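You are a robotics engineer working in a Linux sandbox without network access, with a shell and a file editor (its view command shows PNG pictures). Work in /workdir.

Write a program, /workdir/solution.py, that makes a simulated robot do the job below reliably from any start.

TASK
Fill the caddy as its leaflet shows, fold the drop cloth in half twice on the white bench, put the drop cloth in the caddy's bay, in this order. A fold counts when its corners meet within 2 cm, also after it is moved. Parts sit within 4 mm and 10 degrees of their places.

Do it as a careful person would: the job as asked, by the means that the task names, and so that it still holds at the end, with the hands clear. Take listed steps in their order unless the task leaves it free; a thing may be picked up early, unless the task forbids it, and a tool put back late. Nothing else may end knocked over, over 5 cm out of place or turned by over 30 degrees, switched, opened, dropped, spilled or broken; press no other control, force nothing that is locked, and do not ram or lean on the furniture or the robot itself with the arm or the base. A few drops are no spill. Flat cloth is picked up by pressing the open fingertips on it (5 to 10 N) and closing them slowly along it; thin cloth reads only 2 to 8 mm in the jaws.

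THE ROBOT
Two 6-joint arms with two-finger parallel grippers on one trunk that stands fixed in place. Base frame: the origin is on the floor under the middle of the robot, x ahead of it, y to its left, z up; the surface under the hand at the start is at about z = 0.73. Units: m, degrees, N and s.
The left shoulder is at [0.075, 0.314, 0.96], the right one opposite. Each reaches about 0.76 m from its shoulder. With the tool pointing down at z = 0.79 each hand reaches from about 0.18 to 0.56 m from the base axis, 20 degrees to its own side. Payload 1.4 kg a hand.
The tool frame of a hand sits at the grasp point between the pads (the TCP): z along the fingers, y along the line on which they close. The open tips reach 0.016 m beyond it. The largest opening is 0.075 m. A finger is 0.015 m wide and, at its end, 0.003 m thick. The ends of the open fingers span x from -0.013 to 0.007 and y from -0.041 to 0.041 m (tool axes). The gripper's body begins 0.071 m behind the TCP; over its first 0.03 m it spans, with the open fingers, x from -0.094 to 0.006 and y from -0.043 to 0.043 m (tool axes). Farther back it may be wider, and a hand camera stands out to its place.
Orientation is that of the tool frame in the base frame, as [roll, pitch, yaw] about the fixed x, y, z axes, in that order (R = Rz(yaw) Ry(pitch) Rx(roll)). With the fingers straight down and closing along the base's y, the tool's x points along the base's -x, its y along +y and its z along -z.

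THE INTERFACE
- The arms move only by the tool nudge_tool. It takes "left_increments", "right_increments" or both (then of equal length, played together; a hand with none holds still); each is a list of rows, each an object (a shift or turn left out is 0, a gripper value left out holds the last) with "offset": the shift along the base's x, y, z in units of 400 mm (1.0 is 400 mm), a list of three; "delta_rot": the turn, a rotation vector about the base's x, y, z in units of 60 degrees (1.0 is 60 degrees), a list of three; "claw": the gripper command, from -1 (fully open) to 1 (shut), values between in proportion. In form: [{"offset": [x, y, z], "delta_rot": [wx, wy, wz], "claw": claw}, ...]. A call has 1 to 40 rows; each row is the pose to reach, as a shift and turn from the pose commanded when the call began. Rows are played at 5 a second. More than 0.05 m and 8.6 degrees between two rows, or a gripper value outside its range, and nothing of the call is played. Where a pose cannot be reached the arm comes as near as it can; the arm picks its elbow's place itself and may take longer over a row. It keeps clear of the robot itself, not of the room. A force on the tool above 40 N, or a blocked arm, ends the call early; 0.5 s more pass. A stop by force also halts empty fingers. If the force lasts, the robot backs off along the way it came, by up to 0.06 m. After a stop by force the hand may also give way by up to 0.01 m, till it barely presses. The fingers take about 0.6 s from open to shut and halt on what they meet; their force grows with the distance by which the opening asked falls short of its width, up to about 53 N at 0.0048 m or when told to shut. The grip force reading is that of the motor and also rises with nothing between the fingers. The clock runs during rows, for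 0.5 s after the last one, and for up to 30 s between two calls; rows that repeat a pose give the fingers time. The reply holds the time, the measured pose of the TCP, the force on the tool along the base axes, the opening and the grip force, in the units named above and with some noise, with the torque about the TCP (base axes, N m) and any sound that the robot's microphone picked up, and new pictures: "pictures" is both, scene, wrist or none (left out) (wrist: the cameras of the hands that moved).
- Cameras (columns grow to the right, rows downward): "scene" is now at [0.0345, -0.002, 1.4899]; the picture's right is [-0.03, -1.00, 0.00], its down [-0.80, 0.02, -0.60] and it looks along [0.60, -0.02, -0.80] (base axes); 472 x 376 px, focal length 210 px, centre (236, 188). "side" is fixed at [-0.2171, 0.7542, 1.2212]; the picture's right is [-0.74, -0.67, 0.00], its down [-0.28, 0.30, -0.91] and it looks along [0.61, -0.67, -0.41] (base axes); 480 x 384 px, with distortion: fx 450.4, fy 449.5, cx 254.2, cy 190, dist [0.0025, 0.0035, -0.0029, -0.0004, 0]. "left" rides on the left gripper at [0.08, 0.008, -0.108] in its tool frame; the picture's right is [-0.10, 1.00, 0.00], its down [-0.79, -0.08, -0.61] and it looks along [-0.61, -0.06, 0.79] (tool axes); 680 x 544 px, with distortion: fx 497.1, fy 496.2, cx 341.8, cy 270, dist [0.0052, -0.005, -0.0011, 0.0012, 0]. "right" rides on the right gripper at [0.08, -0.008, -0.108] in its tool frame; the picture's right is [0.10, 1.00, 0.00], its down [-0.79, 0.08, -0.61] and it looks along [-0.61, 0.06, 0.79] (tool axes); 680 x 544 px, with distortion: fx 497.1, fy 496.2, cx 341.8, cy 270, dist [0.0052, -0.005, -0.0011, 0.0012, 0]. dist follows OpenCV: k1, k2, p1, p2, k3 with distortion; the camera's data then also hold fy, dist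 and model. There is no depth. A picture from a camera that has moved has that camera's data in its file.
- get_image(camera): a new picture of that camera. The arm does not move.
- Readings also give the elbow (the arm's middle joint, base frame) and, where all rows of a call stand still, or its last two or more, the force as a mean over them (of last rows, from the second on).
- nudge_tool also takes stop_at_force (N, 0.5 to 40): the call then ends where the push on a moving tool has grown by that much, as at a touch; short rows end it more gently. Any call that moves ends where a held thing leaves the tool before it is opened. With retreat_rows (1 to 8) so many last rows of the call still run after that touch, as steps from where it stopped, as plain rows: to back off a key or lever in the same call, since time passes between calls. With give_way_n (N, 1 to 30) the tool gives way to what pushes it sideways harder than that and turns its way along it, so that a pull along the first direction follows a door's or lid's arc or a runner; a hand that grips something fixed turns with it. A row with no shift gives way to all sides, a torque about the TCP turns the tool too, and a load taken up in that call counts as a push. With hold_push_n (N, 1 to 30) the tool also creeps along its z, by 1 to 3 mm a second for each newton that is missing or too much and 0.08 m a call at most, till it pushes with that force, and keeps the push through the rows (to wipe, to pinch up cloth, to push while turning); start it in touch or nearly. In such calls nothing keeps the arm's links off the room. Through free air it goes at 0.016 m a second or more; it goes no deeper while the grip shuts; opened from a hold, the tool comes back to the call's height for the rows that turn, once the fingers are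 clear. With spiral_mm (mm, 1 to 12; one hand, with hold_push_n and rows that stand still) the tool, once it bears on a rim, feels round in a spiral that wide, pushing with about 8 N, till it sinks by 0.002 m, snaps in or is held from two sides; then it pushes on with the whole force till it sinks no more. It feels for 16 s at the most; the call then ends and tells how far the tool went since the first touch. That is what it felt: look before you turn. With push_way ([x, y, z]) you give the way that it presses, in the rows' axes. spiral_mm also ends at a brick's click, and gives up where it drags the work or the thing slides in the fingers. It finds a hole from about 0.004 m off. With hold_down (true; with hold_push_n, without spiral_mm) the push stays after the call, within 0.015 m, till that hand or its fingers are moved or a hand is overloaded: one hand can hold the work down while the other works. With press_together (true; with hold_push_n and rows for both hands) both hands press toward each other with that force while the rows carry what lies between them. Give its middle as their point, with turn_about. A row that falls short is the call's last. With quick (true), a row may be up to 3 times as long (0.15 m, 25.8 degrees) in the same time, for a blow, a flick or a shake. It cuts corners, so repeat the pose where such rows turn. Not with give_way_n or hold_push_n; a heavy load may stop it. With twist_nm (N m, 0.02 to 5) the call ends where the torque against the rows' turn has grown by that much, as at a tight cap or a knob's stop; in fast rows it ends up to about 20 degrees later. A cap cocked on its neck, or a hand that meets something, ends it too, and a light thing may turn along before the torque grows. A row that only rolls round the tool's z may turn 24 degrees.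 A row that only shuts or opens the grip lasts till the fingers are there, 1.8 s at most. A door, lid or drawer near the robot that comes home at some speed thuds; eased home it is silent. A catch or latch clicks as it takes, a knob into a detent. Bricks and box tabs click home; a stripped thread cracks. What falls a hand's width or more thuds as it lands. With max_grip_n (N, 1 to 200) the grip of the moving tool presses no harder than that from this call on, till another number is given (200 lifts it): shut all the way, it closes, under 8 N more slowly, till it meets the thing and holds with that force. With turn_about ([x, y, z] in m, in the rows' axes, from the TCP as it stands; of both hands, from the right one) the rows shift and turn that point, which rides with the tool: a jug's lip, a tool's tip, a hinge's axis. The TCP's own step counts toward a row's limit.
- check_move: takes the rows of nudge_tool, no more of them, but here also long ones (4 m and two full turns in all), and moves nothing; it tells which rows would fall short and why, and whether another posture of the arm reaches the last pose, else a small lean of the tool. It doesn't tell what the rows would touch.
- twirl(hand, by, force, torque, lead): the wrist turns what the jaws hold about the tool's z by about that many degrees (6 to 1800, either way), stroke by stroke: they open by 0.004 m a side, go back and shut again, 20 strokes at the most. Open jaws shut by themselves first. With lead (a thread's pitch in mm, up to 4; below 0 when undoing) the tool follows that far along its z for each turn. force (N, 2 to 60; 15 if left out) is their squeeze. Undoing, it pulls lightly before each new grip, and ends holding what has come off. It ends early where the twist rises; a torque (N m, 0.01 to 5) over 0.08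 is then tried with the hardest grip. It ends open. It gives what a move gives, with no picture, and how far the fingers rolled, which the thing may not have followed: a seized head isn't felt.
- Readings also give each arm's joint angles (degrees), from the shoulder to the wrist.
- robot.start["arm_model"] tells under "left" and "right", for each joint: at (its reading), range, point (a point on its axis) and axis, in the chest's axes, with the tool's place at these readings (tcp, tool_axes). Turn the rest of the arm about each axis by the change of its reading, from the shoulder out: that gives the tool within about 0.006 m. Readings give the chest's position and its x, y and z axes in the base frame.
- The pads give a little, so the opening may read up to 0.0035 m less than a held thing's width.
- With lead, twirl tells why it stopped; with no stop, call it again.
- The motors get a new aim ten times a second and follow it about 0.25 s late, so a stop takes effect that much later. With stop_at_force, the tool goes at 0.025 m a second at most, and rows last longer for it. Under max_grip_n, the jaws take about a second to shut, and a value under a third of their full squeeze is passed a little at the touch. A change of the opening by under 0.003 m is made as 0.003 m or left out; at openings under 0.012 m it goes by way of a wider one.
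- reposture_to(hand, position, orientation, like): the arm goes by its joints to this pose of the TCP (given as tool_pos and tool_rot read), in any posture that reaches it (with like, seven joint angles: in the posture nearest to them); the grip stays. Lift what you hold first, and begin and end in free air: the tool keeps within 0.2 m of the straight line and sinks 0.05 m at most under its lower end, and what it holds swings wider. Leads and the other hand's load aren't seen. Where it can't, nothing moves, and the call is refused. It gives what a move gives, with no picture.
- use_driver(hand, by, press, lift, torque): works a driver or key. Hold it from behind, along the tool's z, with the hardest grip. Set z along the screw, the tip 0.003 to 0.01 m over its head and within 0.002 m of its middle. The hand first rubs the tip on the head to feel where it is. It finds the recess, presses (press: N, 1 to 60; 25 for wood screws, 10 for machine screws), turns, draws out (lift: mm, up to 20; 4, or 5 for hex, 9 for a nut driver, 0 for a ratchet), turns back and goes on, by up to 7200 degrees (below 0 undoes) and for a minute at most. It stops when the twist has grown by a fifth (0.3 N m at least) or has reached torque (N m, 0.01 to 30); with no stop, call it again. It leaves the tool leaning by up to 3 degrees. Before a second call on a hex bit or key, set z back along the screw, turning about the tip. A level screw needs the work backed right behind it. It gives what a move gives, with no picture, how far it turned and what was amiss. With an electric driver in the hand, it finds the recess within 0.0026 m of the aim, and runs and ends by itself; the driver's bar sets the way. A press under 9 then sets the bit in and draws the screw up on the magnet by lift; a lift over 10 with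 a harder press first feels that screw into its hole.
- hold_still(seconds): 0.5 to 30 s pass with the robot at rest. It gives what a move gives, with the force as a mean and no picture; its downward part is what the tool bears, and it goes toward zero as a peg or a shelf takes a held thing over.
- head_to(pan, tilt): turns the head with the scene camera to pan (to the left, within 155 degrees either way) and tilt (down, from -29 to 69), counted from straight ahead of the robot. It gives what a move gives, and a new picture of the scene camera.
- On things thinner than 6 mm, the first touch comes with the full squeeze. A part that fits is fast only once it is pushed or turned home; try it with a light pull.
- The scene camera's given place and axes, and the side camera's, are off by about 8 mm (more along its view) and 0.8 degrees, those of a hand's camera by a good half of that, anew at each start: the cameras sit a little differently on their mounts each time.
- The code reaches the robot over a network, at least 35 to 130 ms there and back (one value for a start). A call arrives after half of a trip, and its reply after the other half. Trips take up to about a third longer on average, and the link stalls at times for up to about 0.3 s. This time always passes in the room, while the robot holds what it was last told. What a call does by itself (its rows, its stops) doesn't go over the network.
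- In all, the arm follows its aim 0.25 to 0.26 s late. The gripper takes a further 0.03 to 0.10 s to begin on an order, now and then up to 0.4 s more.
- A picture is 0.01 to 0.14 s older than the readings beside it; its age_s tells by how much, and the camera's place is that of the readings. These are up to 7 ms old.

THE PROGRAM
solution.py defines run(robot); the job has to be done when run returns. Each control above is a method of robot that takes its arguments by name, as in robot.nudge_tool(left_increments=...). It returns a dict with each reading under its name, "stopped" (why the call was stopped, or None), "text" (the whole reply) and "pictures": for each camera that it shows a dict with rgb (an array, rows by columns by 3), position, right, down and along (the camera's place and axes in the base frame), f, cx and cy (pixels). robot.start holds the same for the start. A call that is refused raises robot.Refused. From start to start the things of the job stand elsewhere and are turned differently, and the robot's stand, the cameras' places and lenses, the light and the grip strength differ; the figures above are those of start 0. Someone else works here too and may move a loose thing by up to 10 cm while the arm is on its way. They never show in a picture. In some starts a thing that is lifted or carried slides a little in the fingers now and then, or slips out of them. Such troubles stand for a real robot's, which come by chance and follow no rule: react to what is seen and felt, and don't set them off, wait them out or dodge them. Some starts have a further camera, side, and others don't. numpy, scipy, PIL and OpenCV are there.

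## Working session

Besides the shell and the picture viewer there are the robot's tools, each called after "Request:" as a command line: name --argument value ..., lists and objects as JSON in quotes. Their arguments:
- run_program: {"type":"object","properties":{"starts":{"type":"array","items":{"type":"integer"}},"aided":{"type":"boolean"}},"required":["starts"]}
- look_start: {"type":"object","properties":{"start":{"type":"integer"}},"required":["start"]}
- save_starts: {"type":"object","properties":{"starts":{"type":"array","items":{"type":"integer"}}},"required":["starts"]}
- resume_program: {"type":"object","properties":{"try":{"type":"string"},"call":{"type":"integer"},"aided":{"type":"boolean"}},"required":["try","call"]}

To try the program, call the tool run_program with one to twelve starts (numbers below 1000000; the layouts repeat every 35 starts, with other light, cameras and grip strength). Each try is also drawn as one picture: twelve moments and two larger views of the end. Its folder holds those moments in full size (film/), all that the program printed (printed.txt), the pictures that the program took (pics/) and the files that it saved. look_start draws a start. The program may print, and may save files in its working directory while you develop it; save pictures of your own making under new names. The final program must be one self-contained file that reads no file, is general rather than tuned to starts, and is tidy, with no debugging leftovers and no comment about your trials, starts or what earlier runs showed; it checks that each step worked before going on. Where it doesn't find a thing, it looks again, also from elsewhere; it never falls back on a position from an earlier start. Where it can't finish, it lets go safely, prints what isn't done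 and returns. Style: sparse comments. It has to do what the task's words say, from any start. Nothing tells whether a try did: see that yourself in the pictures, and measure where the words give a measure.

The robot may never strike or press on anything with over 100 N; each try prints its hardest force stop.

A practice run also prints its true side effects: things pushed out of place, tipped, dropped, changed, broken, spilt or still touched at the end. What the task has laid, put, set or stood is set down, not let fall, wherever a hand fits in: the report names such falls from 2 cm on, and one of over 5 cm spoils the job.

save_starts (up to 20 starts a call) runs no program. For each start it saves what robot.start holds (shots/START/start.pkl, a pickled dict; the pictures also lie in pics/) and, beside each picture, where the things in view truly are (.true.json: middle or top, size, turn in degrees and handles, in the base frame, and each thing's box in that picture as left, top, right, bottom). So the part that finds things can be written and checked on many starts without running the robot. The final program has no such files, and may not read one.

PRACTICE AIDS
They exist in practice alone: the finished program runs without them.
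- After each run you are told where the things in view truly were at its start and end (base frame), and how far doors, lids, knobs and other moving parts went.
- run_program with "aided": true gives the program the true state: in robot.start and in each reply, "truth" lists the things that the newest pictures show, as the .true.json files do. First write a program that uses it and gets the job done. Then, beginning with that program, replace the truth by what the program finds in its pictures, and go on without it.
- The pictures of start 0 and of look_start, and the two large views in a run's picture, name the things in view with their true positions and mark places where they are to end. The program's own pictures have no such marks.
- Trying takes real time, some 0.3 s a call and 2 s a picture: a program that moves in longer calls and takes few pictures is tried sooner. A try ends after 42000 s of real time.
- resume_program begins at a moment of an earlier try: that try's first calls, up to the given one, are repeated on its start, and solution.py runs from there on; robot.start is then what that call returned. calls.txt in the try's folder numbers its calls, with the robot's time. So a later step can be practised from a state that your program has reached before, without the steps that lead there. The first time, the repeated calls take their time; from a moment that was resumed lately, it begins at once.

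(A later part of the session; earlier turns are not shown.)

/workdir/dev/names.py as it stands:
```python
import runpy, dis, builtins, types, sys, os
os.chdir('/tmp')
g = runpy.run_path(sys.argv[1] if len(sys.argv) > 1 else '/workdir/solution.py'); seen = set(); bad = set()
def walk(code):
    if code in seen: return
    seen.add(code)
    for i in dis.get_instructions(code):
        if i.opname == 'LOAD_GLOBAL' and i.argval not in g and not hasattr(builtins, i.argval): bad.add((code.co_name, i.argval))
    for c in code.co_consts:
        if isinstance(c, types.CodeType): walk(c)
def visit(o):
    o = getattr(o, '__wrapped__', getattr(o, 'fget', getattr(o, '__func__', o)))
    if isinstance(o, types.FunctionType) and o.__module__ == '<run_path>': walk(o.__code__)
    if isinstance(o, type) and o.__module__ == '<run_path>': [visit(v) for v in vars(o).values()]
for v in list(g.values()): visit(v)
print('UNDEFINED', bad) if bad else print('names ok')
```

```bash
cd /workdir && grep -n -i -A16 "def smooth" dev/x*.py | cut -c1-240 | head -70; cat /tmp/c1.txt /tmp/c2.txt
```

```text
dev/xd.py:38:def smooth(w, mid, way, side):
dev/xd.py-39-    a = w.left; p, R = a.pose(); w.grip({a: .02}, 2); w.move({a: a.line([(p - .045 * R[:, 2], R)])}, .4)
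dev/xd.py-40-    tips = {h: mid + .018 * way + h.side * .085 * side for h in w.arms}; att = dict(zip(tips, pair(w, tips, [attitude(bearing(tips[h] - h.base), .15) for h in tips], np.array([[40, 12, 12]] * 2), 0.)))
dev/xd.py-41-    at = lambda out, z: {h: tip_pose(tips[h] + out * h.side * side + z * UP, att[h]) for h in tips}
dev/xd.py-42-    w.reach({a: at(0, .04)[a]}, tries=1, openings={a: 0}); sidle(w, w.right, at(0, .04)[w.right], openings={w.right: 0}); w.reach(at(0, .008), tries=1)
dev/xd.py-43-    w.move({h: h.line([pose]) for h, pose in at(0, -.004).items()}, .15, free=False); goal = {h: push_aim(h, -5 * UP) for h in tips}; w.send({h: list(np.linspace(h.aim, goal[h], 3)) for h in tips})
dev/xd.py-44-    dq = {h: h.joints(*at(.036, 0)[h]) - h.joints(*at(0, 0)[h]) for h in tips}; w.send({h: list(goal[h] + np.outer(np.arange(1, 8) / 7, dq[h])) for h in tips}); note(w, 'smoothed'); w.ease(*tips)
dev/xd.py-45-    w.move({h: h.line([(h.pose()[0] + .05 * UP, h.pose()[1])]) for h in tips}, .4, pictures='wrist'); w.park(w.right)
dev/xd.py-46-def site(w):
dev/xd.py-47-    s = sites(np.arange(.31, .38, .015), np.arange(-.12, .12, .015), np.arange(-45, 1, 7.5)); world = w.world
dev/xd.py-48-    g = np.array([s.at(x, y) for x in np.linspace(-.01, .21, 9) for y in np.linspace(-.05, .155, 9)]); _, _, board, caddy = world.regions(g)
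dev/xd.py-49-    cost = 6 * board.mean(0) + 100 * np.maximum(0, world.sheet.place[0] - .225 - g[..., 0].min(0)) + 150 * np.maximum(0, .012 - world.distance(g + .03 * UP).min(0)) + 20 * caddy.mean(0)
dev/xd.py-50-    C = np.min([100 * want(world, w.right, s.at(.178, .128, .009), s.attitude(h, lean, 60), 0.) + lean / 40 + (180 - h) / 60 for h in (165, 145, 125) for lean in (0, 15, 30, 40)], 0)
dev/xd.py-51-    M = 100 * np.max([want(world, w.right, s.at(*p), s.attitude(35, 42, 35), .07) for p in ((.03, .02, .016), (0, 0, .04))], 0)
dev/xd.py-52-    total = cost + C + M + 2 * np.abs(s.angle - radians(-10)) + 10 * np.abs(s.K[:, 0] - .34); i = total.argmin()
dev/xd.py-53-    log('   GAPS SITE', s.K[i][:2], '%.0f' % np.degrees(s.angle[i]), 'ground %.2f C %.2f M %.2f' % (cost[i], C[i], M[i])); return s[i]
dev/xd.py-54-def second(w, c, opening, force, staged, inset, always=False):
18 Trouble('the yellow pot was not found')
18 120 132
16 EndOfLog('243 wanted nudge_tool')
16 88 243
```

```bash
cd /workdir && ls && wc -l src/*.py && cat mk.sh && ps aux | grep collect | head && cat /tmp/c1.txt /tmp/c2.txt | tail -20; ls v/col_* 
```

```text
__pycache__
dev
exp
log.txt
mk.sh
pics
runs
shots
solution.py
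src
src_ctx19
src_ctx21
src_ctx22
src_ctx23
src_ctx24
start0
states
tile.py
v
   120 src/a_base.py
   250 src/b_arm.py
   193 src/c_view.py
   299 src/d_marks.py
   171 src/e_world.py
   174 src/f_hands.py
   269 src/g_parts.py
   143 src/h_grasp.py
   325 src/i_fill.py
   140 src/p_cloth.py
   249 src/q_fold.py
    51 src/r_job.py
  2384 total
#!/bin/bash
# mk.sh driver... : src + dev harness + experiment driver(s) -> solution.py ;  mk.sh final : the tidy program
cd /workdir
if [ "$1" = final ]; then cat src/*.py | grep -v '#D$' > solution.py
else cat src/*.py dev/rec.py $(for d in "$@"; do echo dev/$d.py; done) > solution.py; fi
python -m py_compile solution.py && python dev/names.py
agent     5604  0.0  0.0   4320  2656 ?        S    20:13   0:00 grep collect
18 Trouble('the yellow pot was not found')
18 120 132
14 EndOfLog('260 wanted nudge_tool')
14 96 260
16 EndOfLog('243 wanted nudge_tool')
16 88 243
v/col_035_14.pkl
v/col_035_16.pkl
v/col_035_18.pkl
```

```bash
cd /workdir && cat src/g_parts.py
```

```text
# ---------------------------------------------------- seeing pots and brushes

def ramp(x, low, high):
    return np.clip((x - low) / (high - low), 0, 1)


def blur(image, sigma):
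    if sigma < 3:
        return cv2.GaussianBlur(image, (0, 0), sigma)
    size = (int(2.45 * sigma) | 1,) * 2
    return cv2.blur(cv2.blur(image, size), size)


class Profile:
    """A turned shape, in millimetres and degrees.

    Rings are (height, radius, slope of the face below, slope of the face above); stops are (height, radius, tint).
    """

    def __init__(self, rings, stops):
        rows = [(s, r, a, below, above, 0) for s, r, below, above in rings
                for a in (range(-60, 61, 20) if below == above else range(10, 360, 20))]
        rows += [(s, r, 0, 0, 0, side) for s, r, _ in stops for side in (1, -1)]
        patches = [(s, r, a, 0, tint) for s, r, tint in stops for a in (-40, 0, 40)]
        for (s, r, _, _), face, (_, _, tint) in ((rings[0], -90, stops[0]), (rings[-1], 90, stops[-1])):
            patches += [(s, 0.8 * r, a, face, tint) for a in range(0, 360, 30)]
        self.tints = np.array([patch[4] for patch in patches])
        self.patches = np.transpose([patch[:4] for patch in patches] * np.array([0.001, 0.001, pi / 180, pi / 180]))
        self.rows = np.transpose(rows * np.array([0.001, 0.001, pi / 180, pi / 180, pi / 180, 1]))

    @staticmethod
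    def surface(feet, axes, eye, s, r, angles, slopes, sides=0):
        """Points at angles from the side that faces the eye, their radial directions, and how squarely they are seen."""
        feet, axes = feet[:, None], axes[:, None]
        height = ((eye - feet) * axes).sum(-1)
        across = eye - feet - height[..., None] * axes
        distance = norm(across, axis=-1)
        angles = angles + sides * np.arccos(np.minimum(r / np.maximum(distance, 1e-6), 1))
        radial = cos(angles)[..., None] * unit(across) + sin(angles)[..., None] * np.cross(axes, unit(across))
        facing = np.max([cos(slope) * (distance * cos(angles) - r) + sin(slope) * (height - s) for slope in slopes], 0)
        facing = np.where(sides != 0, distance - r, facing) / np.hypot(distance, height - s)
        return feet + s[:, None] * axes + r[:, None] * radial, radial, facing

    def contour(self, feet, axes, eye):
        """Contour points and tangents for many placings, and which of them face the eye."""
        s, r, angles, below, above, sides = self.rows
        points, radial, facing = self.surface(feet, axes, eye, s, r, angles, (below, above), sides)
        return points, np.where(sides[:, None] != 0, axes[:, None], np.cross(axes[:, None], radial)), facing > 0.1

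    def skin(self, feet, axes, eye):
        """Points on the side and on both ends, and which of them face the eye."""
        s, r, angles, slopes = self.patches
        points, _, facing = self.surface(feet, axes, eye, s, r, angles, [slopes])
        return points, facing > 0.25


POT = Profile([(0, 13.5, -90, -45), (1.5, 15, -45, 0), (12, 15, 0, 0), (28, 15, 0, 0), (31.1, 15, 0, 0), (33, 14.7, 0, 0),
               (42.8, 14.7, 0, 45), (44, 13.9, 45, 90)],
              [(4, 15, 'paint'), (9, 15, 'paint'), (13.5, 15, 'label'), (15, 15, 'label'), (20, 15, 'label'), (25, 15, 'label'),
               (29.7, 15, 'paint'), (36, 14.7, 'paint'), (40, 14.7, 'paint')])
BRUSH = Profile([(0, 5, -90, -45), (1.45, 6.45, -45, 0), (62.1, 6.8, 0, 0), (80.35, 6.8, 0, 0), (98, 7.3, 0, 90)],
                [(s, 6.45, 'wood') for s in range(4, 62, 6)] + [(s, 6.8, 'label') for s in (66, 71, 76)] + [(86, 6.6, 'tuft'), (93, 7.05, 'tuft')])


def tint_maps(r, g, b):
    """From logarithmic colours, how much each pixel looks like each material."""
    redness, warmth, light = r - g, (r + g) / 2 - b, (r + g + b) / 3
    colour = np.abs(redness) + np.abs(warmth)
    neutral = ramp(colour, 0.3, 0.15)
    return {'red': ramp(redness - 0.4 * warmth, 0.2, 0.45),
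            'green': ramp(0.6 * np.minimum(warmth, 0) - redness, 0.12, 0.3),
            'blue': ramp(warmth - 0.25 * ramp(light, -0.8, -1.6), -0.35, -0.6),
            'yellow': ramp(warmth - 1.5 * np.abs(redness), 0.35, 0.65),
            'black': np.maximum(neutral * ramp(light, -0.05, -0.35), ramp(light, -1.5, -2) * ramp(colour, 0.6, 0.4)),
            'white': neutral * ramp(light, -1.0, -0.6),
            'label': ramp(colour, 0.6, 0.3) * ramp(light, -1.3, -0.9),
            'wood': ramp(warmth, 0.15, 0.3) * ramp(warmth, 0.8, 0.6) * ramp(redness, 0, 0.08),
            'tuft': ramp(warmth, 0.08, 0.2) * ramp(warmth, 0.6, 0.45),
            'light': ramp(light, -2.5, 0.5)}


class Tints:
    """A picture as maps of how much each pixel looks like each paint, and of edge directions."""

    def __init__(self, view, world):
        self.view, self.lenience = view, 0
        uv = grid(340, 12)[:, :2] + view.centre
        colours, seen = view.sample(uv)
        ratios = (colours / world.albedo(view.on_plane(uv, BENCH)))[seen]
        known = np.isfinite(ratios[:, 0])
        white = np.median(ratios[known] if known.sum() > 30 else colours[seen], 0).astype(np.float32)
        self.scale = 0.001 * view.focal[0] / norm(view.on_plane([view.centre[0], 150], BENCH + 0.03) - view.p)
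        self.scale = max(self.scale, 1.2)
        smooth = blur(np.log(view.image / white + 0.04), 0.5 * self.scale)
        self.maps = {tint: (255 * share).astype(np.uint8) for tint, share in tint_maps(*cv2.split(smooth)).items()}
        gx, gy = (self.scale * cv2.Sobel(smooth, -1, *order, scale=1 / 8) for order in ((1, 0), (0, 1)))
        tensor = blur(np.stack([gx * gx - gy * gy, 2 * gx * gy, gx * gx + gy * gy], -1).mean(2), 0.5 * self.scale)
        crest = cv2.dilate(tensor[..., 2], cv2.getStructuringElement(cv2.MORPH_ELLIPSE, (int(3 * self.scale) | 1,) * 2))
        self.ridges = tensor * ((view.hidden == 0) / (np.sqrt(tensor[..., 2] * crest) + 0.018 ** 2))[..., None]

    def without(self, parts):
        picture = copy(self)
        picture.view = self.view.without(parts)
        return picture

    def share(self, tint, uv, chosen):
        """The mean of a map over the chosen points that are in view; one half if there are none."""
        values, visible = self.view.sample(uv, self.maps[tint])
        visible &= chosen
        return ((values * visible).sum(1) / 255 + 0.5) / (visible.sum(1) + 1)

    def promise(self, name, middles):
        """A quick guess of where a part may be, and where that can be seen."""
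        a, b, strength = np.moveaxis(blur(self.ridges, 10 * self.scale), -1, 0)
        tint = blur(self.maps[name if name in PAINTS else 'wood'].astype(np.float32), 6 * self.scale)
        return self.view.sample(self.view.project(middles), tint * (strength - 0.7 * np.hypot(a, b)))

    def score(self, name, feet, axes, sunk):
        """How well each placing of a part fits edges and tints, and the share of it that is in view."""
        view, profile = self.view, POT if name in PAINTS else BRUSH
        points, tangents, facing = profile.contour(feet, axes, view.p)
        uv = view.project(points)
        x, y = np.moveaxis(unit(view.project(points + 1e-4 * tangents) - uv), -1, 0)
        ridges, seen = view.sample(uv, self.ridges)
        facing &= profile.rows[0] >= sunk
        seen &= facing
        edges = (((y * y - x * x) * ridges[..., 0] - 2 * x * y * ridges[..., 1]) * seen).sum(1) / (seen.sum(1) + 3)
        points, shown = profile.skin(feet, axes, view.p)
        uv, shown = view.project(points), shown & (profile.patches[0] >= sunk)
        bands = {tint: profile.tints == tint for tint in profile.tints}
        main, *others = (self.share(name if tint == 'paint' else tint, uv[:, band], shown[:, band]) for tint, band in bands.items())
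        if name in ('black', 'white'):
            paint, label = (self.share('light', uv, shown & band & (profile.patches[3] == 0)) for band in bands.values())
            main = main * (ramp(label - paint, -0.05, 0.12) if name == 'black' else ramp(label - paint, 0.25, 0.08))
            self.debug = label - paint  #D
        return edges * np.maximum(main, self.lenience) * (0.7 + 0.3 * np.mean(others, 0)), seen.sum(1) / facing.sum(1)


def joint_score(pictures, name, feet, axes, sunk=0):
    total, weight = np.zeros(len(feet)), np.full(len(feet), 0.15)
    for picture in pictures:
        inside = np.flatnonzero((np.abs(picture.view.project(feet) - [340, 210]) < [390, 260]).all(1))
        for first in range(0, len(inside), 400):
            some = inside[first:first + 400]
            scores, shares = picture.score(name, feet[some], axes[some], sunk)
            total[some] += scores * shares ** 2
            weight[some] += shares ** 2
    return total / weight


def fit_part(part, views, reaches, spread, frame=np.eye(3)):
    """Move the part till its contour fits the pictures. The spread of turn and shift is along the frame's axes."""
    state, profile = np.zeros(6), POT if part.is_pot else BRUSH
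    for reach in reaches:
        residuals, jacobians, visible = [], [], 0
        for view in views:
            points, tangents, facing = (a[0] for a in profile.contour(part.foot[None], part.axis[None], view.p))
            pixel = norm(part.middle - view.p) / view.focal[0]
            facing = facing & (profile.rows[0] >= part.sunk)
            pixels, normal, found, seen = view.match(Edges(points, tangents, 0), max(np.round(reach / pixel), 1.5))
            found, visible = found & facing, visible + (seen & facing).sum()
            residual, gradient = view.misfit(points[found], pixels[found], normal[found])
            residuals.append(residual * pixel)
            jacobians.append(twist_jacobian(points[found] @ frame, gradient @ frame, part.middle @ frame) * pixel)
        residual, jacobian, step = np.concatenate(residuals), np.vstack(jacobians), np.zeros(6)
        for _ in range(3):
            step += robust_step(residual + jacobian @ step, jacobian, reach / 4, state + step, np.array(spread))
        state += step
        R = turn(frame @ step[:3])
        part = part.moved(part.middle - R @ part.middle + frame @ step[3:], R)
    part.quality = np.exp(-((residual + jacobian @ step) / 0.0005) ** 2).sum() / (visible + 5)
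    return part


def find_part(name, pictures, world, centre, reach):
    """The places round centre where the part seems to stand or lie, best first."""
    model = Part(name, centre)
    spots = at_height(centre, 0) + grid(reach, 0.003)
    spots = spots.reshape(round(len(spots) ** 0.5), -1, 3)
    spots[..., 2] = world.floor(spots)
    ground, spots = np.isfinite(spots[..., 2]), np.nan_to_num(spots, nan=BENCH)
    directions = level(radians(np.arange(0, 180 if model.is_pot else 360, 12 if model.is_pot else 6)))
    found, many = [], 900 if name in ('red', 'yellow', 'green', 'blue') else 3000
    for axes, rise, count in ((UP[None], model.length / 2, many), (directions, model.radius, 8 * many // len(directions))) if ground.any() else ():
        values, seen = np.swapaxes([picture.promise(name, spots + rise * UP) for picture in pictures], 0, 1)
        values = (values * seen).sum(0) / (seen.sum(0) + 0.3)
        middles = spots[ground][np.argsort(-values[ground])[:count]] + rise * UP
        scores = np.array([joint_score(pictures, name, middles - axis * model.length / 2, np.tile(axis, (len(middles), 1)))
                           for axis in axes])
        best, axes = scores.max(0), axes[scores.argmax(0)]
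        for _ in range(5):
            i = best.argmax()
            if best[i] > 0.1:
                found.append(settle(Part(name, middles[i] - axes[i] * model.length / 2, axes[i]), pictures))
            best[norm(middles - middles[i], axis=1) < 0.015] = 0
    return sorted(found, key=lambda part: -part.score)


def find_near(part, pictures):
    """The part within two centimetres of where it should be, at any height."""
    frame = frame_along(unit(part.middle - pictures[0].view.p), pictures[0].view.R[:, 0])
    shifts = np.vstack([grid(0.02, 0.002) + depth * UP for depth in np.arange(-3, 4) * 0.007]) @ frame.T
    scores = joint_score(pictures, part.name, part.foot + shifts, np.tile(part.axis, (len(shifts), 1)), part.sunk)
    best = shifts[np.argsort(-scores * (1 - 8 * norm(shifts, axis=1)))[:2]]
    return max((settle(part.moved(shift, np.eye(3)), pictures) for shift in best), key=lambda fit: fit.score)


def rated(part, pictures):
    part.score = joint_score(pictures, part.name, part.foot[None], part.axis[None], part.sunk)[0] * np.sqrt(part.quality)
    return part


def settle(part, pictures):
    """Refine a rough placing, either way round."""
    views = [picture.view for picture in pictures]
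    spread = [0.025, 0.025, 0.2, 0.004, 0.004, 0.002]
    fits = [rated(fit_part(guess, views, (0.003, 0.002, 0.0012, 0.0008, 0.0006), spread), pictures)
            for guess in [part, part.reversed()][:1 if part.sunk else 2]]
    fits.sort(key=lambda fit: -fit.score * (0.6 if fit.axis[2] < -0.8 else 1))
    fits[0].rival = fits[-1].score  #D
    return fits[0]


def find_held(held, picture):
    """The part in the tool frame, after whatever it has slid or turned in the fingers."""
    view, picture.lenience = picture.view, 0.6 if held.is_pot else 1
    p, R = view.tool()

    def refined(guess):
        fit = fit_part(guess, [view], (0.0012, 0.0008, 0.0006, 0.0005), [0.02, 0.06, 0.02, 0.002, 0.001, 0.002], R)
        return rated(fit, [picture])

    guess = held.moved(p, R)
    across = unit(np.cross(R[:, 1], guess.middle - view.p))
    shifts = grid(0.012, 0.001)[:, :2]
    shifts = shifts[np.abs(wrap(shifts[:, 1] * 500 * pi)) < 1] @ [across, np.cross(across, R[:, 1])]
    axes = np.repeat(about(R[:, 1], radians(np.arange(-27, 28, 3))) @ guess.axis, len(shifts), 0)
    feet = guess.middle + np.resize(shifts, axes.shape) - axes * held.length / 2
    scores = joint_score([picture], held.name, feet, axes, held.sunk)
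    same = refined(guess)
    moved = max((refined(Part(held.name, feet[i], axes[i], held.sunk)) for i in np.argsort(-scores)[:3]), key=lambda fit: fit.score)
    turned = refined(moved.reversed())
    log('   held scores', [round(float(f.score), 2) for f in (same, moved, turned)])  #D
    best = max((1.1 * same.score, 0, same), (moved.score, 1, moved), (0.8 * turned.score * (not held.sunk), 2, turned))[2]
    return best.seen_from(p, R), best.score


def find_seat(part, view, world):
    """Where the picture shows the part's seat, or None. Corrects the caddy's place."""
    caddy, name = world.caddy, part.name
    masked = view.without([part, *(world.parts[other] for other in world.done)])
    across = frame_along(unit(world.seat(name).foot - view.p), view.R[:, 0])
    for reach in (0.006, 0.024, 0):
        guess = caddy if reach else sweep(caddy, [masked], 0.12, 0.004, radians(np.arange(-30, 31, 3)), 8)[0][1]
        holes, shifts = guess.holes().moved(*guess.frame), grid(reach or 0.01, 0.002) @ across.T
        camera, edges = copy(masked), Edges.join([holes, guess.rims(guess.local(view.p)).moved(*guess.frame)])
        camera.p = view.p - shifts[masked.support(Edges.join([holes, guess.edges(view)]), shifts, 5).argmax()]
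        for reaches in ((12, 8, 5), (5, 3, 2)):
            fitting, visible = fit_camera(camera, edges, reaches, 0.008, 0.005)
        if fitting > 0.5 * visible + 10:
            R = view.R @ camera.R.T
            seat = Part(name, guess.world([*Caddy.HOLES[name][:2], Caddy.FLOOR]), sunk=DEPTH).moved(view.p - R @ camera.p, R)
            caddy.place = guess.place + [0, 0, turn_of(R)[2]]
            caddy.place[:2] += (seat.foot - world.seat(name).foot)[:2]
            world.parts.update({other: world.seat(other) for other in world.done})
            return seat
    return None
```

```bash
cd /workdir && cat src/i_fill.py
```

```text
# --------------------------------------------------------- filling the caddy

SURE = 0.16
LIFT = np.eye(6)[1]
PROBES = np.array([(0, 0), (0, 0), (0, 0), (-1, 0), (1, 0), (0, 1), (0, -1)]) * 0.0013


class Filler(Worker):
    """Brings pots and brushes to the caddy."""

    def glance(self, arm):
        return Tints(self.picture(arm), self.world)

    def recheck(self, part, pictures):
        """The part near where it should be, with what stands before it masked."""
        others = [other for other in self.world.parts.values() if other.name != part.name]
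        return find_near(part, [picture.without(
            other for other in others if norm((other.middle - picture.view.p)[:2]) < norm((part.middle - picture.view.p)[:2]))
            for picture in pictures])

    def notice(self, name, pictures, centre, reach, least=SURE):
        """Look for the part round centre and remember where it is. Gives how sure that is."""
        if not pictures:
            return 0
        parts = self.world.parts
        found = [self.recheck(parts[name], pictures)] if name in parts else []
        if not found or found[0].score < 1.5 * SURE:
            found += [part for part in find_part(name, pictures, self.world, centre, reach) if not found or part.score > 1.3 * found[0].score]
        others = [other for other in parts.values() if other.name != name]
        found = [part for part in found if all(other.distance(part.middle) > 0.01 * (not other.is_pot) for other in others)]
        best = max(found, key=lambda part: part.score, default=None)
        log('   notice', name, best and f'{best.middle} {best.axis.round(2)} {best.score:.2f} {best.rival:.2f}')  #D
        if best is None or best.score < least:
            return 0
        parts[name] = best.levelled()
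        return best.score

    def look_at(self, spot, distance, pitch, arm=None, swing=0):
        """Pictures of a spot on the bench: one, or none if the arm finds no place for it."""
        arm = arm or (self.left if spot[1] > 0 else self.right)
        pose = self.viewpoint(arm, spot, distance, swing, pitch, lowest=0.85)
        with suppress(Trouble):
            if pose:
                self.travel({arm: pose}, openings={arm: OPEN}, rest=1, pictures='wrist')
                return [self.glance(arm)]
        return []

    def search(self, name):
        """Look for a part from above, first where it was last seen and then all over the bench."""
        world = self.world
        x = world.sheet.place[0]
        last = world.parts[name].middle if name in world.parts else np.array([x - 0.2, world.board.place[1], BENCH])
        spots = [np.array([x + dx, y, BENCH]) for dx in (-0.19, 0, 0.15) for y in (-0.55, -0.35, -0.15, 0.05, 0.25, 0.45)]
        for spot in [last] + sorted(spots, key=lambda spot: norm(spot - last)):
            score = self.notice(name, self.look_at(spot, 0.32, 0), spot, 0.2, SURE / 2)
            if 0 < score < 1.5 * SURE:
                spot = world.parts[name].middle
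                score = self.notice(name, self.look_at(spot, 0.2, 15), spot, 0.05)
            if score:
                return
            world.parts.pop(name, None)
        raise Trouble(f'{Part(name, last)} was not found')

    def roomy_opening(self, part, p, R):
        """The widest opening with which the fingers get to and from a grasp."""
        points = np.linspace(p, stand_off(p, R)[0], 4)
        for gap in (0.011, 0.009, 0.007, 0.005):
            if self.world.clearance(hand_spheres(2 * (part.radius + gap)), points, R, (part.name,)).min() > 0.004:
                break
        return 2 * (part.radius + gap)

    def confirm(self, arm, part):
        """Look at the part and its neighbours from close by. Gives the part, or None if it is somewhere else."""
        world, pictures = self.world, [self.glance(arm)]
        if not self.notice(part.name, pictures, part.middle, 0.12):
            self.search(part.name)
            return None
        for other in list(world.parts.values()):
            if other.name != part.name and other.name not in world.done and other.distance(part.middle) < 0.07:
                other = self.recheck(other, pictures)
                if other.score > 2 * SURE:
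                    world.parts[other.name] = other.levelled()
        seen = world.parts[part.name]
        return seen if norm(seen.middle - part.middle) < 0.015 and seen.axis @ part.axis > 0.97 else None

    def take(self, arm, held):
        """Pick the part up. Gives how it lies in the hand, or None if it has to be planned anew."""
        world, part = self.world, self.world.parts[held.name]
        spin = SPINS[comfort(world, arm, [held], part, 0.006).argmax()]
        p, R = arm.attempt = holding(held, part, spin)
        self.travel({arm: stand_off(p, R)}, openings={arm: self.roomy_opening(part, p, R)}, rest=1, pictures='wrist')
        note(self, 'hover', arm)  #D
        part = self.confirm(arm, part)
        if part is None:
            return None
        p, R = holding(held, part, spin)
        halfway, opening = (p + stand_off(p, R)[0]) / 2, self.roomy_opening(part, p, R)
        if world.clearance(hand_spheres(opening), np.array([p, halfway]), R, (part.name,)).min() < -0.002:
            return None
        arrived = self.move({arm: arm.line([(halfway, R), (p, R)])}, 0.3, {arm: opening})
        if arrived and norm(arm.pose()[0] - p) > 0.003:
            arrived = self.reach({arm: (p, R)}, 0.003, 2, 0.2)
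        log('   grasp miss', (1000 * (p - arm.pose()[0]) @ R).round(1), arrived)  #D
        if norm(arm.pose()[0] - p) > 0.005 + 0.003 * arrived:
            self.move({arm: arm.line([stand_off(p, R)])}, 0.3)
            raise Blocked(f'the {arm.name} hand did not get to {part}')
        self.grip({arm: 0}, max_grip_n=28 if part.is_pot else 36)
        note(self, 'gripped', arm)  #D
        p, R = arm.pose()
        if abs(arm.width - 2 * part.radius + 0.0015) > 0.004:
            self.let_go(arm, part)
            raise Trouble(f'the fingers missed {part}')
        guess = part.seen_from(p, R)
        guess.foot[1] = guess.axis[1] = guess.sunk = 0
        self.move({arm: arm.line([lifted(p, R, part.sunk)])}, 0.25, rest=1, pictures='wrist')
        note(self, 'lifted', arm)  #D
        return self.inspect(arm, guess)[0]

    def inspect(self, arm, held):
        """How the part lies in the hand now, and the picture that shows it."""
        if arm.width < 1.4 * held.radius:
            raise Dropped
        picture = self.glance(arm)
        seen, score = find_held(held, picture)
        log('   held', (1000 * seen.foot).round(1), '%.1f' % np.degrees(pitch_of(seen)), 'moved', (1000 * (seen.foot - held.foot)).round(1), '%.2f' % score)  #D
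        return seen if score > 0.12 else held, picture.view

    def let_go(self, arm, part):
        self.ease(arm)
        p, R = arm.pose()
        self.grip({arm: self.roomy_opening(part, p, R)}, 3)
        log('   opening moved', (1000 * (arm.pose()[0] - p)).round(1))  #D
        self.move({arm: arm.line([stand_off(p, R)])}, 0.3, rest=1, pictures='wrist')
        note(self, 'left', arm)  #D

    def poise(self, arm, held, p, R, height):
        """Go to where the shoulder alone would lower the hand by that height to the pose."""
        lever = norm((p + R @ held.foot - arm.base)[:2]) - SHOULDER[0]
        pose = arm.pose(arm.joints(p, R) - LIFT * height / lever)
        if not self.move({arm: arm.line([pose])}, 0.25, rest=1, pictures='wrist') and norm(arm.pose()[0] - pose[0]) > 0.006:
            raise Blocked(f'the {arm.name} hand was stopped on its way down')

    def set_down(self, arm, held, target, spin):
        """Lower the part by the shoulder until that lags behind, and let go."""
        self.travel({arm: holding(held, target, spin, 0.03)}, held, rest=1, pictures='wrist')
        note(self, 'above', arm)  #D
        held = self.inspect(arm, held)[0]
        p, R = holding(held, target, spin)
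        self.poise(arm, held, p, R, 0.015)
        for _ in range(6):
            before = arm.q[1]
            step = np.clip(arm.pose()[0][2] - p[2] - 0.004, 0, 0.008) / -arm.jacobian(target.foot)[2, 1] + 0.016
            self.inch(arm, step * LIFT, free=False)
            log('   down', (1000 * (arm.pose()[0] - p)).round(1), 'short %.2f' % np.degrees(before + step - arm.q[1]), np.degrees(held.moved(*arm.pose()).axis[:2]).round(1))  #D
            height = arm.pose()[0][2] - p[2]
            if height < -0.015 or before + step - arm.q[1] > 0.008 + 0.008 * (height > 0.008):
                break
        if height > 0.016:
            self.move({arm: arm.line([(p + 0.04 * UP, R)])}, 0.25)
            raise Blocked(f'something is in the way of {held}')
        part = self.world.parts[held.name] = held.moved(*arm.pose()).levelled()
        self.let_go(arm, part)
        self.notice(held.name, [self.glance(arm)], part.middle, 0.1)

    def enter(self, arm, held, seat, spin):
        """Bring the part's foot into its hole: the wrist aims, the shoulder lowers. Gives the grip and seat, or None."""
        bias, misses, aimings = np.zeros(3), 0, 0
        self.poise(arm, held, *holding(held, seat, spin, DEPTH), 0.007)
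        while misses < len(PROBES):
            held, view = self.inspect(arm, held)
            part = held.moved(*arm.pose())
            seat = find_seat(part, view, self.world) or seat
            ahead = unit((part.foot - view.p) * [1, 1, 0])
            wanted = seat.along(DEPTH - 0.0007) + PROBES[misses] @ [ahead, np.cross(UP, ahead)]
            J, steps = arm.jacobian(part.foot), np.zeros(6)
            steps[[1, 3, 4]] = np.linalg.solve(J[:, [1, 3, 4]], wanted - part.foot - bias)
            tilt = norm(np.cross(held.moved(*arm.pose(arm.q + steps)).axis, UP))
            height, lever = -steps[1] * J[2, 1], -J[2, 1]
            errors = np.abs(steps) * norm(J, axis=0) * (1 - LIFT)
            log('   aim h %.1f' % (1000 * height), 'wrist', (1000 * steps * norm(J, axis=0))[3:5].round(1), 'tilt %.1f' % np.degrees(tilt), 'lag', np.degrees(arm.lag[[1, 3, 4]]).round(2).tolist())  #D
            aimings += 1
            if aimings > 9:
                misses, aimings = misses + 1, 0
            elif height < 0.0015:
                self.inch(arm, (height - 0.006) / lever * LIFT, free=False, pictures='wrist')
            elif tilt > 0.045 + 0.005 * aimings:
                self.poise(arm, held, *holding(held, seat, spin, DEPTH), 0.007)
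            elif errors.max() > 0.0006 + 0.0001 * aimings or height > 0.014:
                steps[1] = (height > 0.012) * (height - 0.007) / lever
                self.inch(arm, steps * (errors > 0.0005) + steps * LIFT, pictures='wrist')
            else:
                self.inch(arm, (steps[1] + 0.016 + 0.001 / lever) * LIFT, free=False, pictures='wrist')
                view, part = self.picture(arm), held.moved(*arm.pose())
                seat, foot = find_seat(part, view, self.world) or seat, part.foot
                off = foot + bias - seat.along(DEPTH)
                log('TRY', held.name, misses, aimings, 'r %.2f' % lever, 'aimed', (1000 * steps * norm(J, axis=0))[3:5].round(1), 'at', (1000 * np.array([off @ ahead, off @ np.cross(UP, ahead), off[2]])).round(1), 'IN' if off[2] < -0.0022 else 'OUT', 'lag2 %.2f' % np.degrees(arm.aim[1] - arm.q[1] - arm.lag[1].sum()))  #D
                if off[2] < -0.0022 and self.push_home(arm, held, seat, spin):
                    return held, seat
                if abs(off[2]) < 0.004:
                    bias -= 0.6 * (foot - view.p) * (off[2] + 0.0005) / (foot - view.p)[2]
                misses, aimings = misses + 1, 0
                self.inch(arm, (min(off[2], 0) - 0.006) / lever * LIFT, free=False, pictures='wrist')
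        return None

    def push_home(self, arm, held, seat, spin):
        """Lower the part to the bottom of its hole; False if it sticks, and then it is drawn out again."""
        p, R = holding(held, seat, spin)
        for lift, least in ((0.008, 0.014), (-0.003, 0.009), (-0.007, 0.009)):
            self.move({arm: arm.line([(p + lift * UP, R)])}, 0.15, free=False)
            left = held.moved(*arm.pose()).foot[2] - seat.foot[2]
            log('   push', '%.1f' % (1000 * left), (1000 * (arm.pose()[0] - p)).round(1))  #D
            if left < 0.003:
                break
            if left > least + 0.002:
                self.move({arm: arm.line([(p + (DEPTH + 0.004) * UP, R)])}, 0.2, free=False)
                return False
        return True

    def insert(self, arm, held, spin):
        """Seat the part. Gives how it lies in the hand if that has to be planned anew."""
        world, name = self.world, held.name
        planned = world.seat(name)
        self.travel({arm: holding(held, planned, spin, DEPTH + 0.03)}, held, rest=1, pictures='wrist')
        note(self, 'over', arm)  #D
        seen, view = self.inspect(arm, held)
        seat = find_seat(seen.moved(*arm.pose()), view, world)
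        log('   seat', seat and (1000 * (seat.foot - planned.foot)).round(1))  #D
        if seat is None:
            self.refind_caddy(view)
            raise Trouble(f'the hole for {held} cannot be seen')
        if norm(seat.foot - planned.foot) > 0.02 or seen.axis @ held.axis < 0.98:
            return seen
        result = self.enter(arm, seen, seat, spin)
        if result is None:
            raise Trouble(f'{held} does not go into its hole')
        world.parts[name] = result[1]
        self.let_go(arm, result[1])
        return None

    def check_seated(self, arm, name):
        """Look at the part in the caddy, from other sides if it is hidden."""
        world = self.world
        others = (picture for swing in (0, 45, -45) for picture in self.look_at(world.seat(name).middle, 0.2, 10, arm, swing))
        for picture in chain([self.glance(arm)], others):
            seat = find_seat(world.seat(name), picture.view, world) or world.seat(name)
            part = self.recheck(seat, [picture])
            log('SEATED', name, (1000 * (part.middle - seat.middle)).round(1), part.axis, '%.2f' % part.score, 't %.0f' % self.reply['time'])  #D
            if part.score > 0.1 and norm(np.cross(part.middle - seat.middle, unit(seat.middle - picture.view.p))) < 0.0035 and part.axis[2] > 0.99:
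                world.parts[name] = seat
                world.done.add(name)
                return
            if part.score > 2 * SURE:
                world.parts[name] = part
                return
        self.search(name)

    def refind_caddy(self, *views):
        """Where the caddy stands now: roughly by the head camera, and closely by these pictures of a hand."""
        world = self.world
        caddy = follow_landmark(world.caddy, self.look_round(-35, 55), radians(np.arange(-42, 43, 6)))
        fitted, share = fit_landmark(caddy, views, 0.03) if views else (caddy, 0)
        log('   caddy', (1000 * (fitted.place - world.caddy.place)).round(), '%.2f' % share)  #D
        world.caddy.place = (fitted if share > 0.45 else caddy).place
        world.parts.update({name: world.seat(name) for name in world.done})

    def deliver(self, arm, held, target):
        """Put the held part on the target, or else on the next best place. Gives where it went."""
        world, source = self.world, self.world.parts[held.name]
        for attempt in range(8):
            move = attempt < 4 and move_to(world, arm, [(held, 1)], world.seat(held.name) if target.sunk else target)
            move = move or best_move(world, source, {arm: [(held, 1)]}, range(attempt >= 4, 4))
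            if move is None:
                break
            arm.attempt = holding(held, move.target, move.spin)
            with arm.wary():
                held = self.insert(arm, held, move.spin) if move.target.sunk else self.set_down(arm, held, move.target, move.spin)
            if held is None:
                return move.target
        raise Trouble(f'there is no place for {held}')

    def advance(self, name):
        """Bring the part one move nearer to its seat. False if no hand gets at it."""
        world = self.world
        if name not in world.parts:
            self.search(name)
        move, held = plan_move(world, world.parts[name]), None
        if move is None:
            log('NOPLAN', name)  #D
            return False
        log('MOVE', name, move.arm.name, 'pitch %.0f' % np.degrees(pitch_of(move.held)), 'worth %.3f' % move.worth, move.target.foot, 't %.0f' % self.reply['time'])  #D
        try:
            with move.arm.wary():
                held = self.take(move.arm, move.held)
            if held and self.deliver(move.arm, held, move.target).sunk:
                self.check_seated(move.arm, name)
        except Dropped:
            log('DROPPED', name)  #D
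            self.grip({move.arm: OPEN})
            world.parts[name] = Part(name, at_height(move.arm.pose()[0], BENCH))
            self.search(name)
        return True

    def find_pots(self, views):
        pictures = [Tints(view, self.world) for view in views]
        for name in sorted(PAINTS, key='white'.__eq__):
            self.notice(name, pictures, self.world.board.frame[0], 0.28, SURE / 2)

    def fill(self):
        world = self.world
        for name in [name for name in PAINTS if name not in world.parts]:
            with suppress(Trouble):
                self.search(name)
        for group in (list(PAINTS), [0, 1, 2]):
            for name in group * 3:
                for arm in self.arms:
                    arm.take_heart()
                for _ in range(9):
                    if name in world.done or not self.advance(name):
                        break
            missing = [str(Part(name, UP)) for name in group if name not in world.done]
            if missing:
                raise Trouble(f'not in the caddy: {", ".join(missing)}')
        self.refind_caddy(*(picture.view for picture in self.look_at(world.caddy.frame[0], 0.36, 10, self.right)))
```

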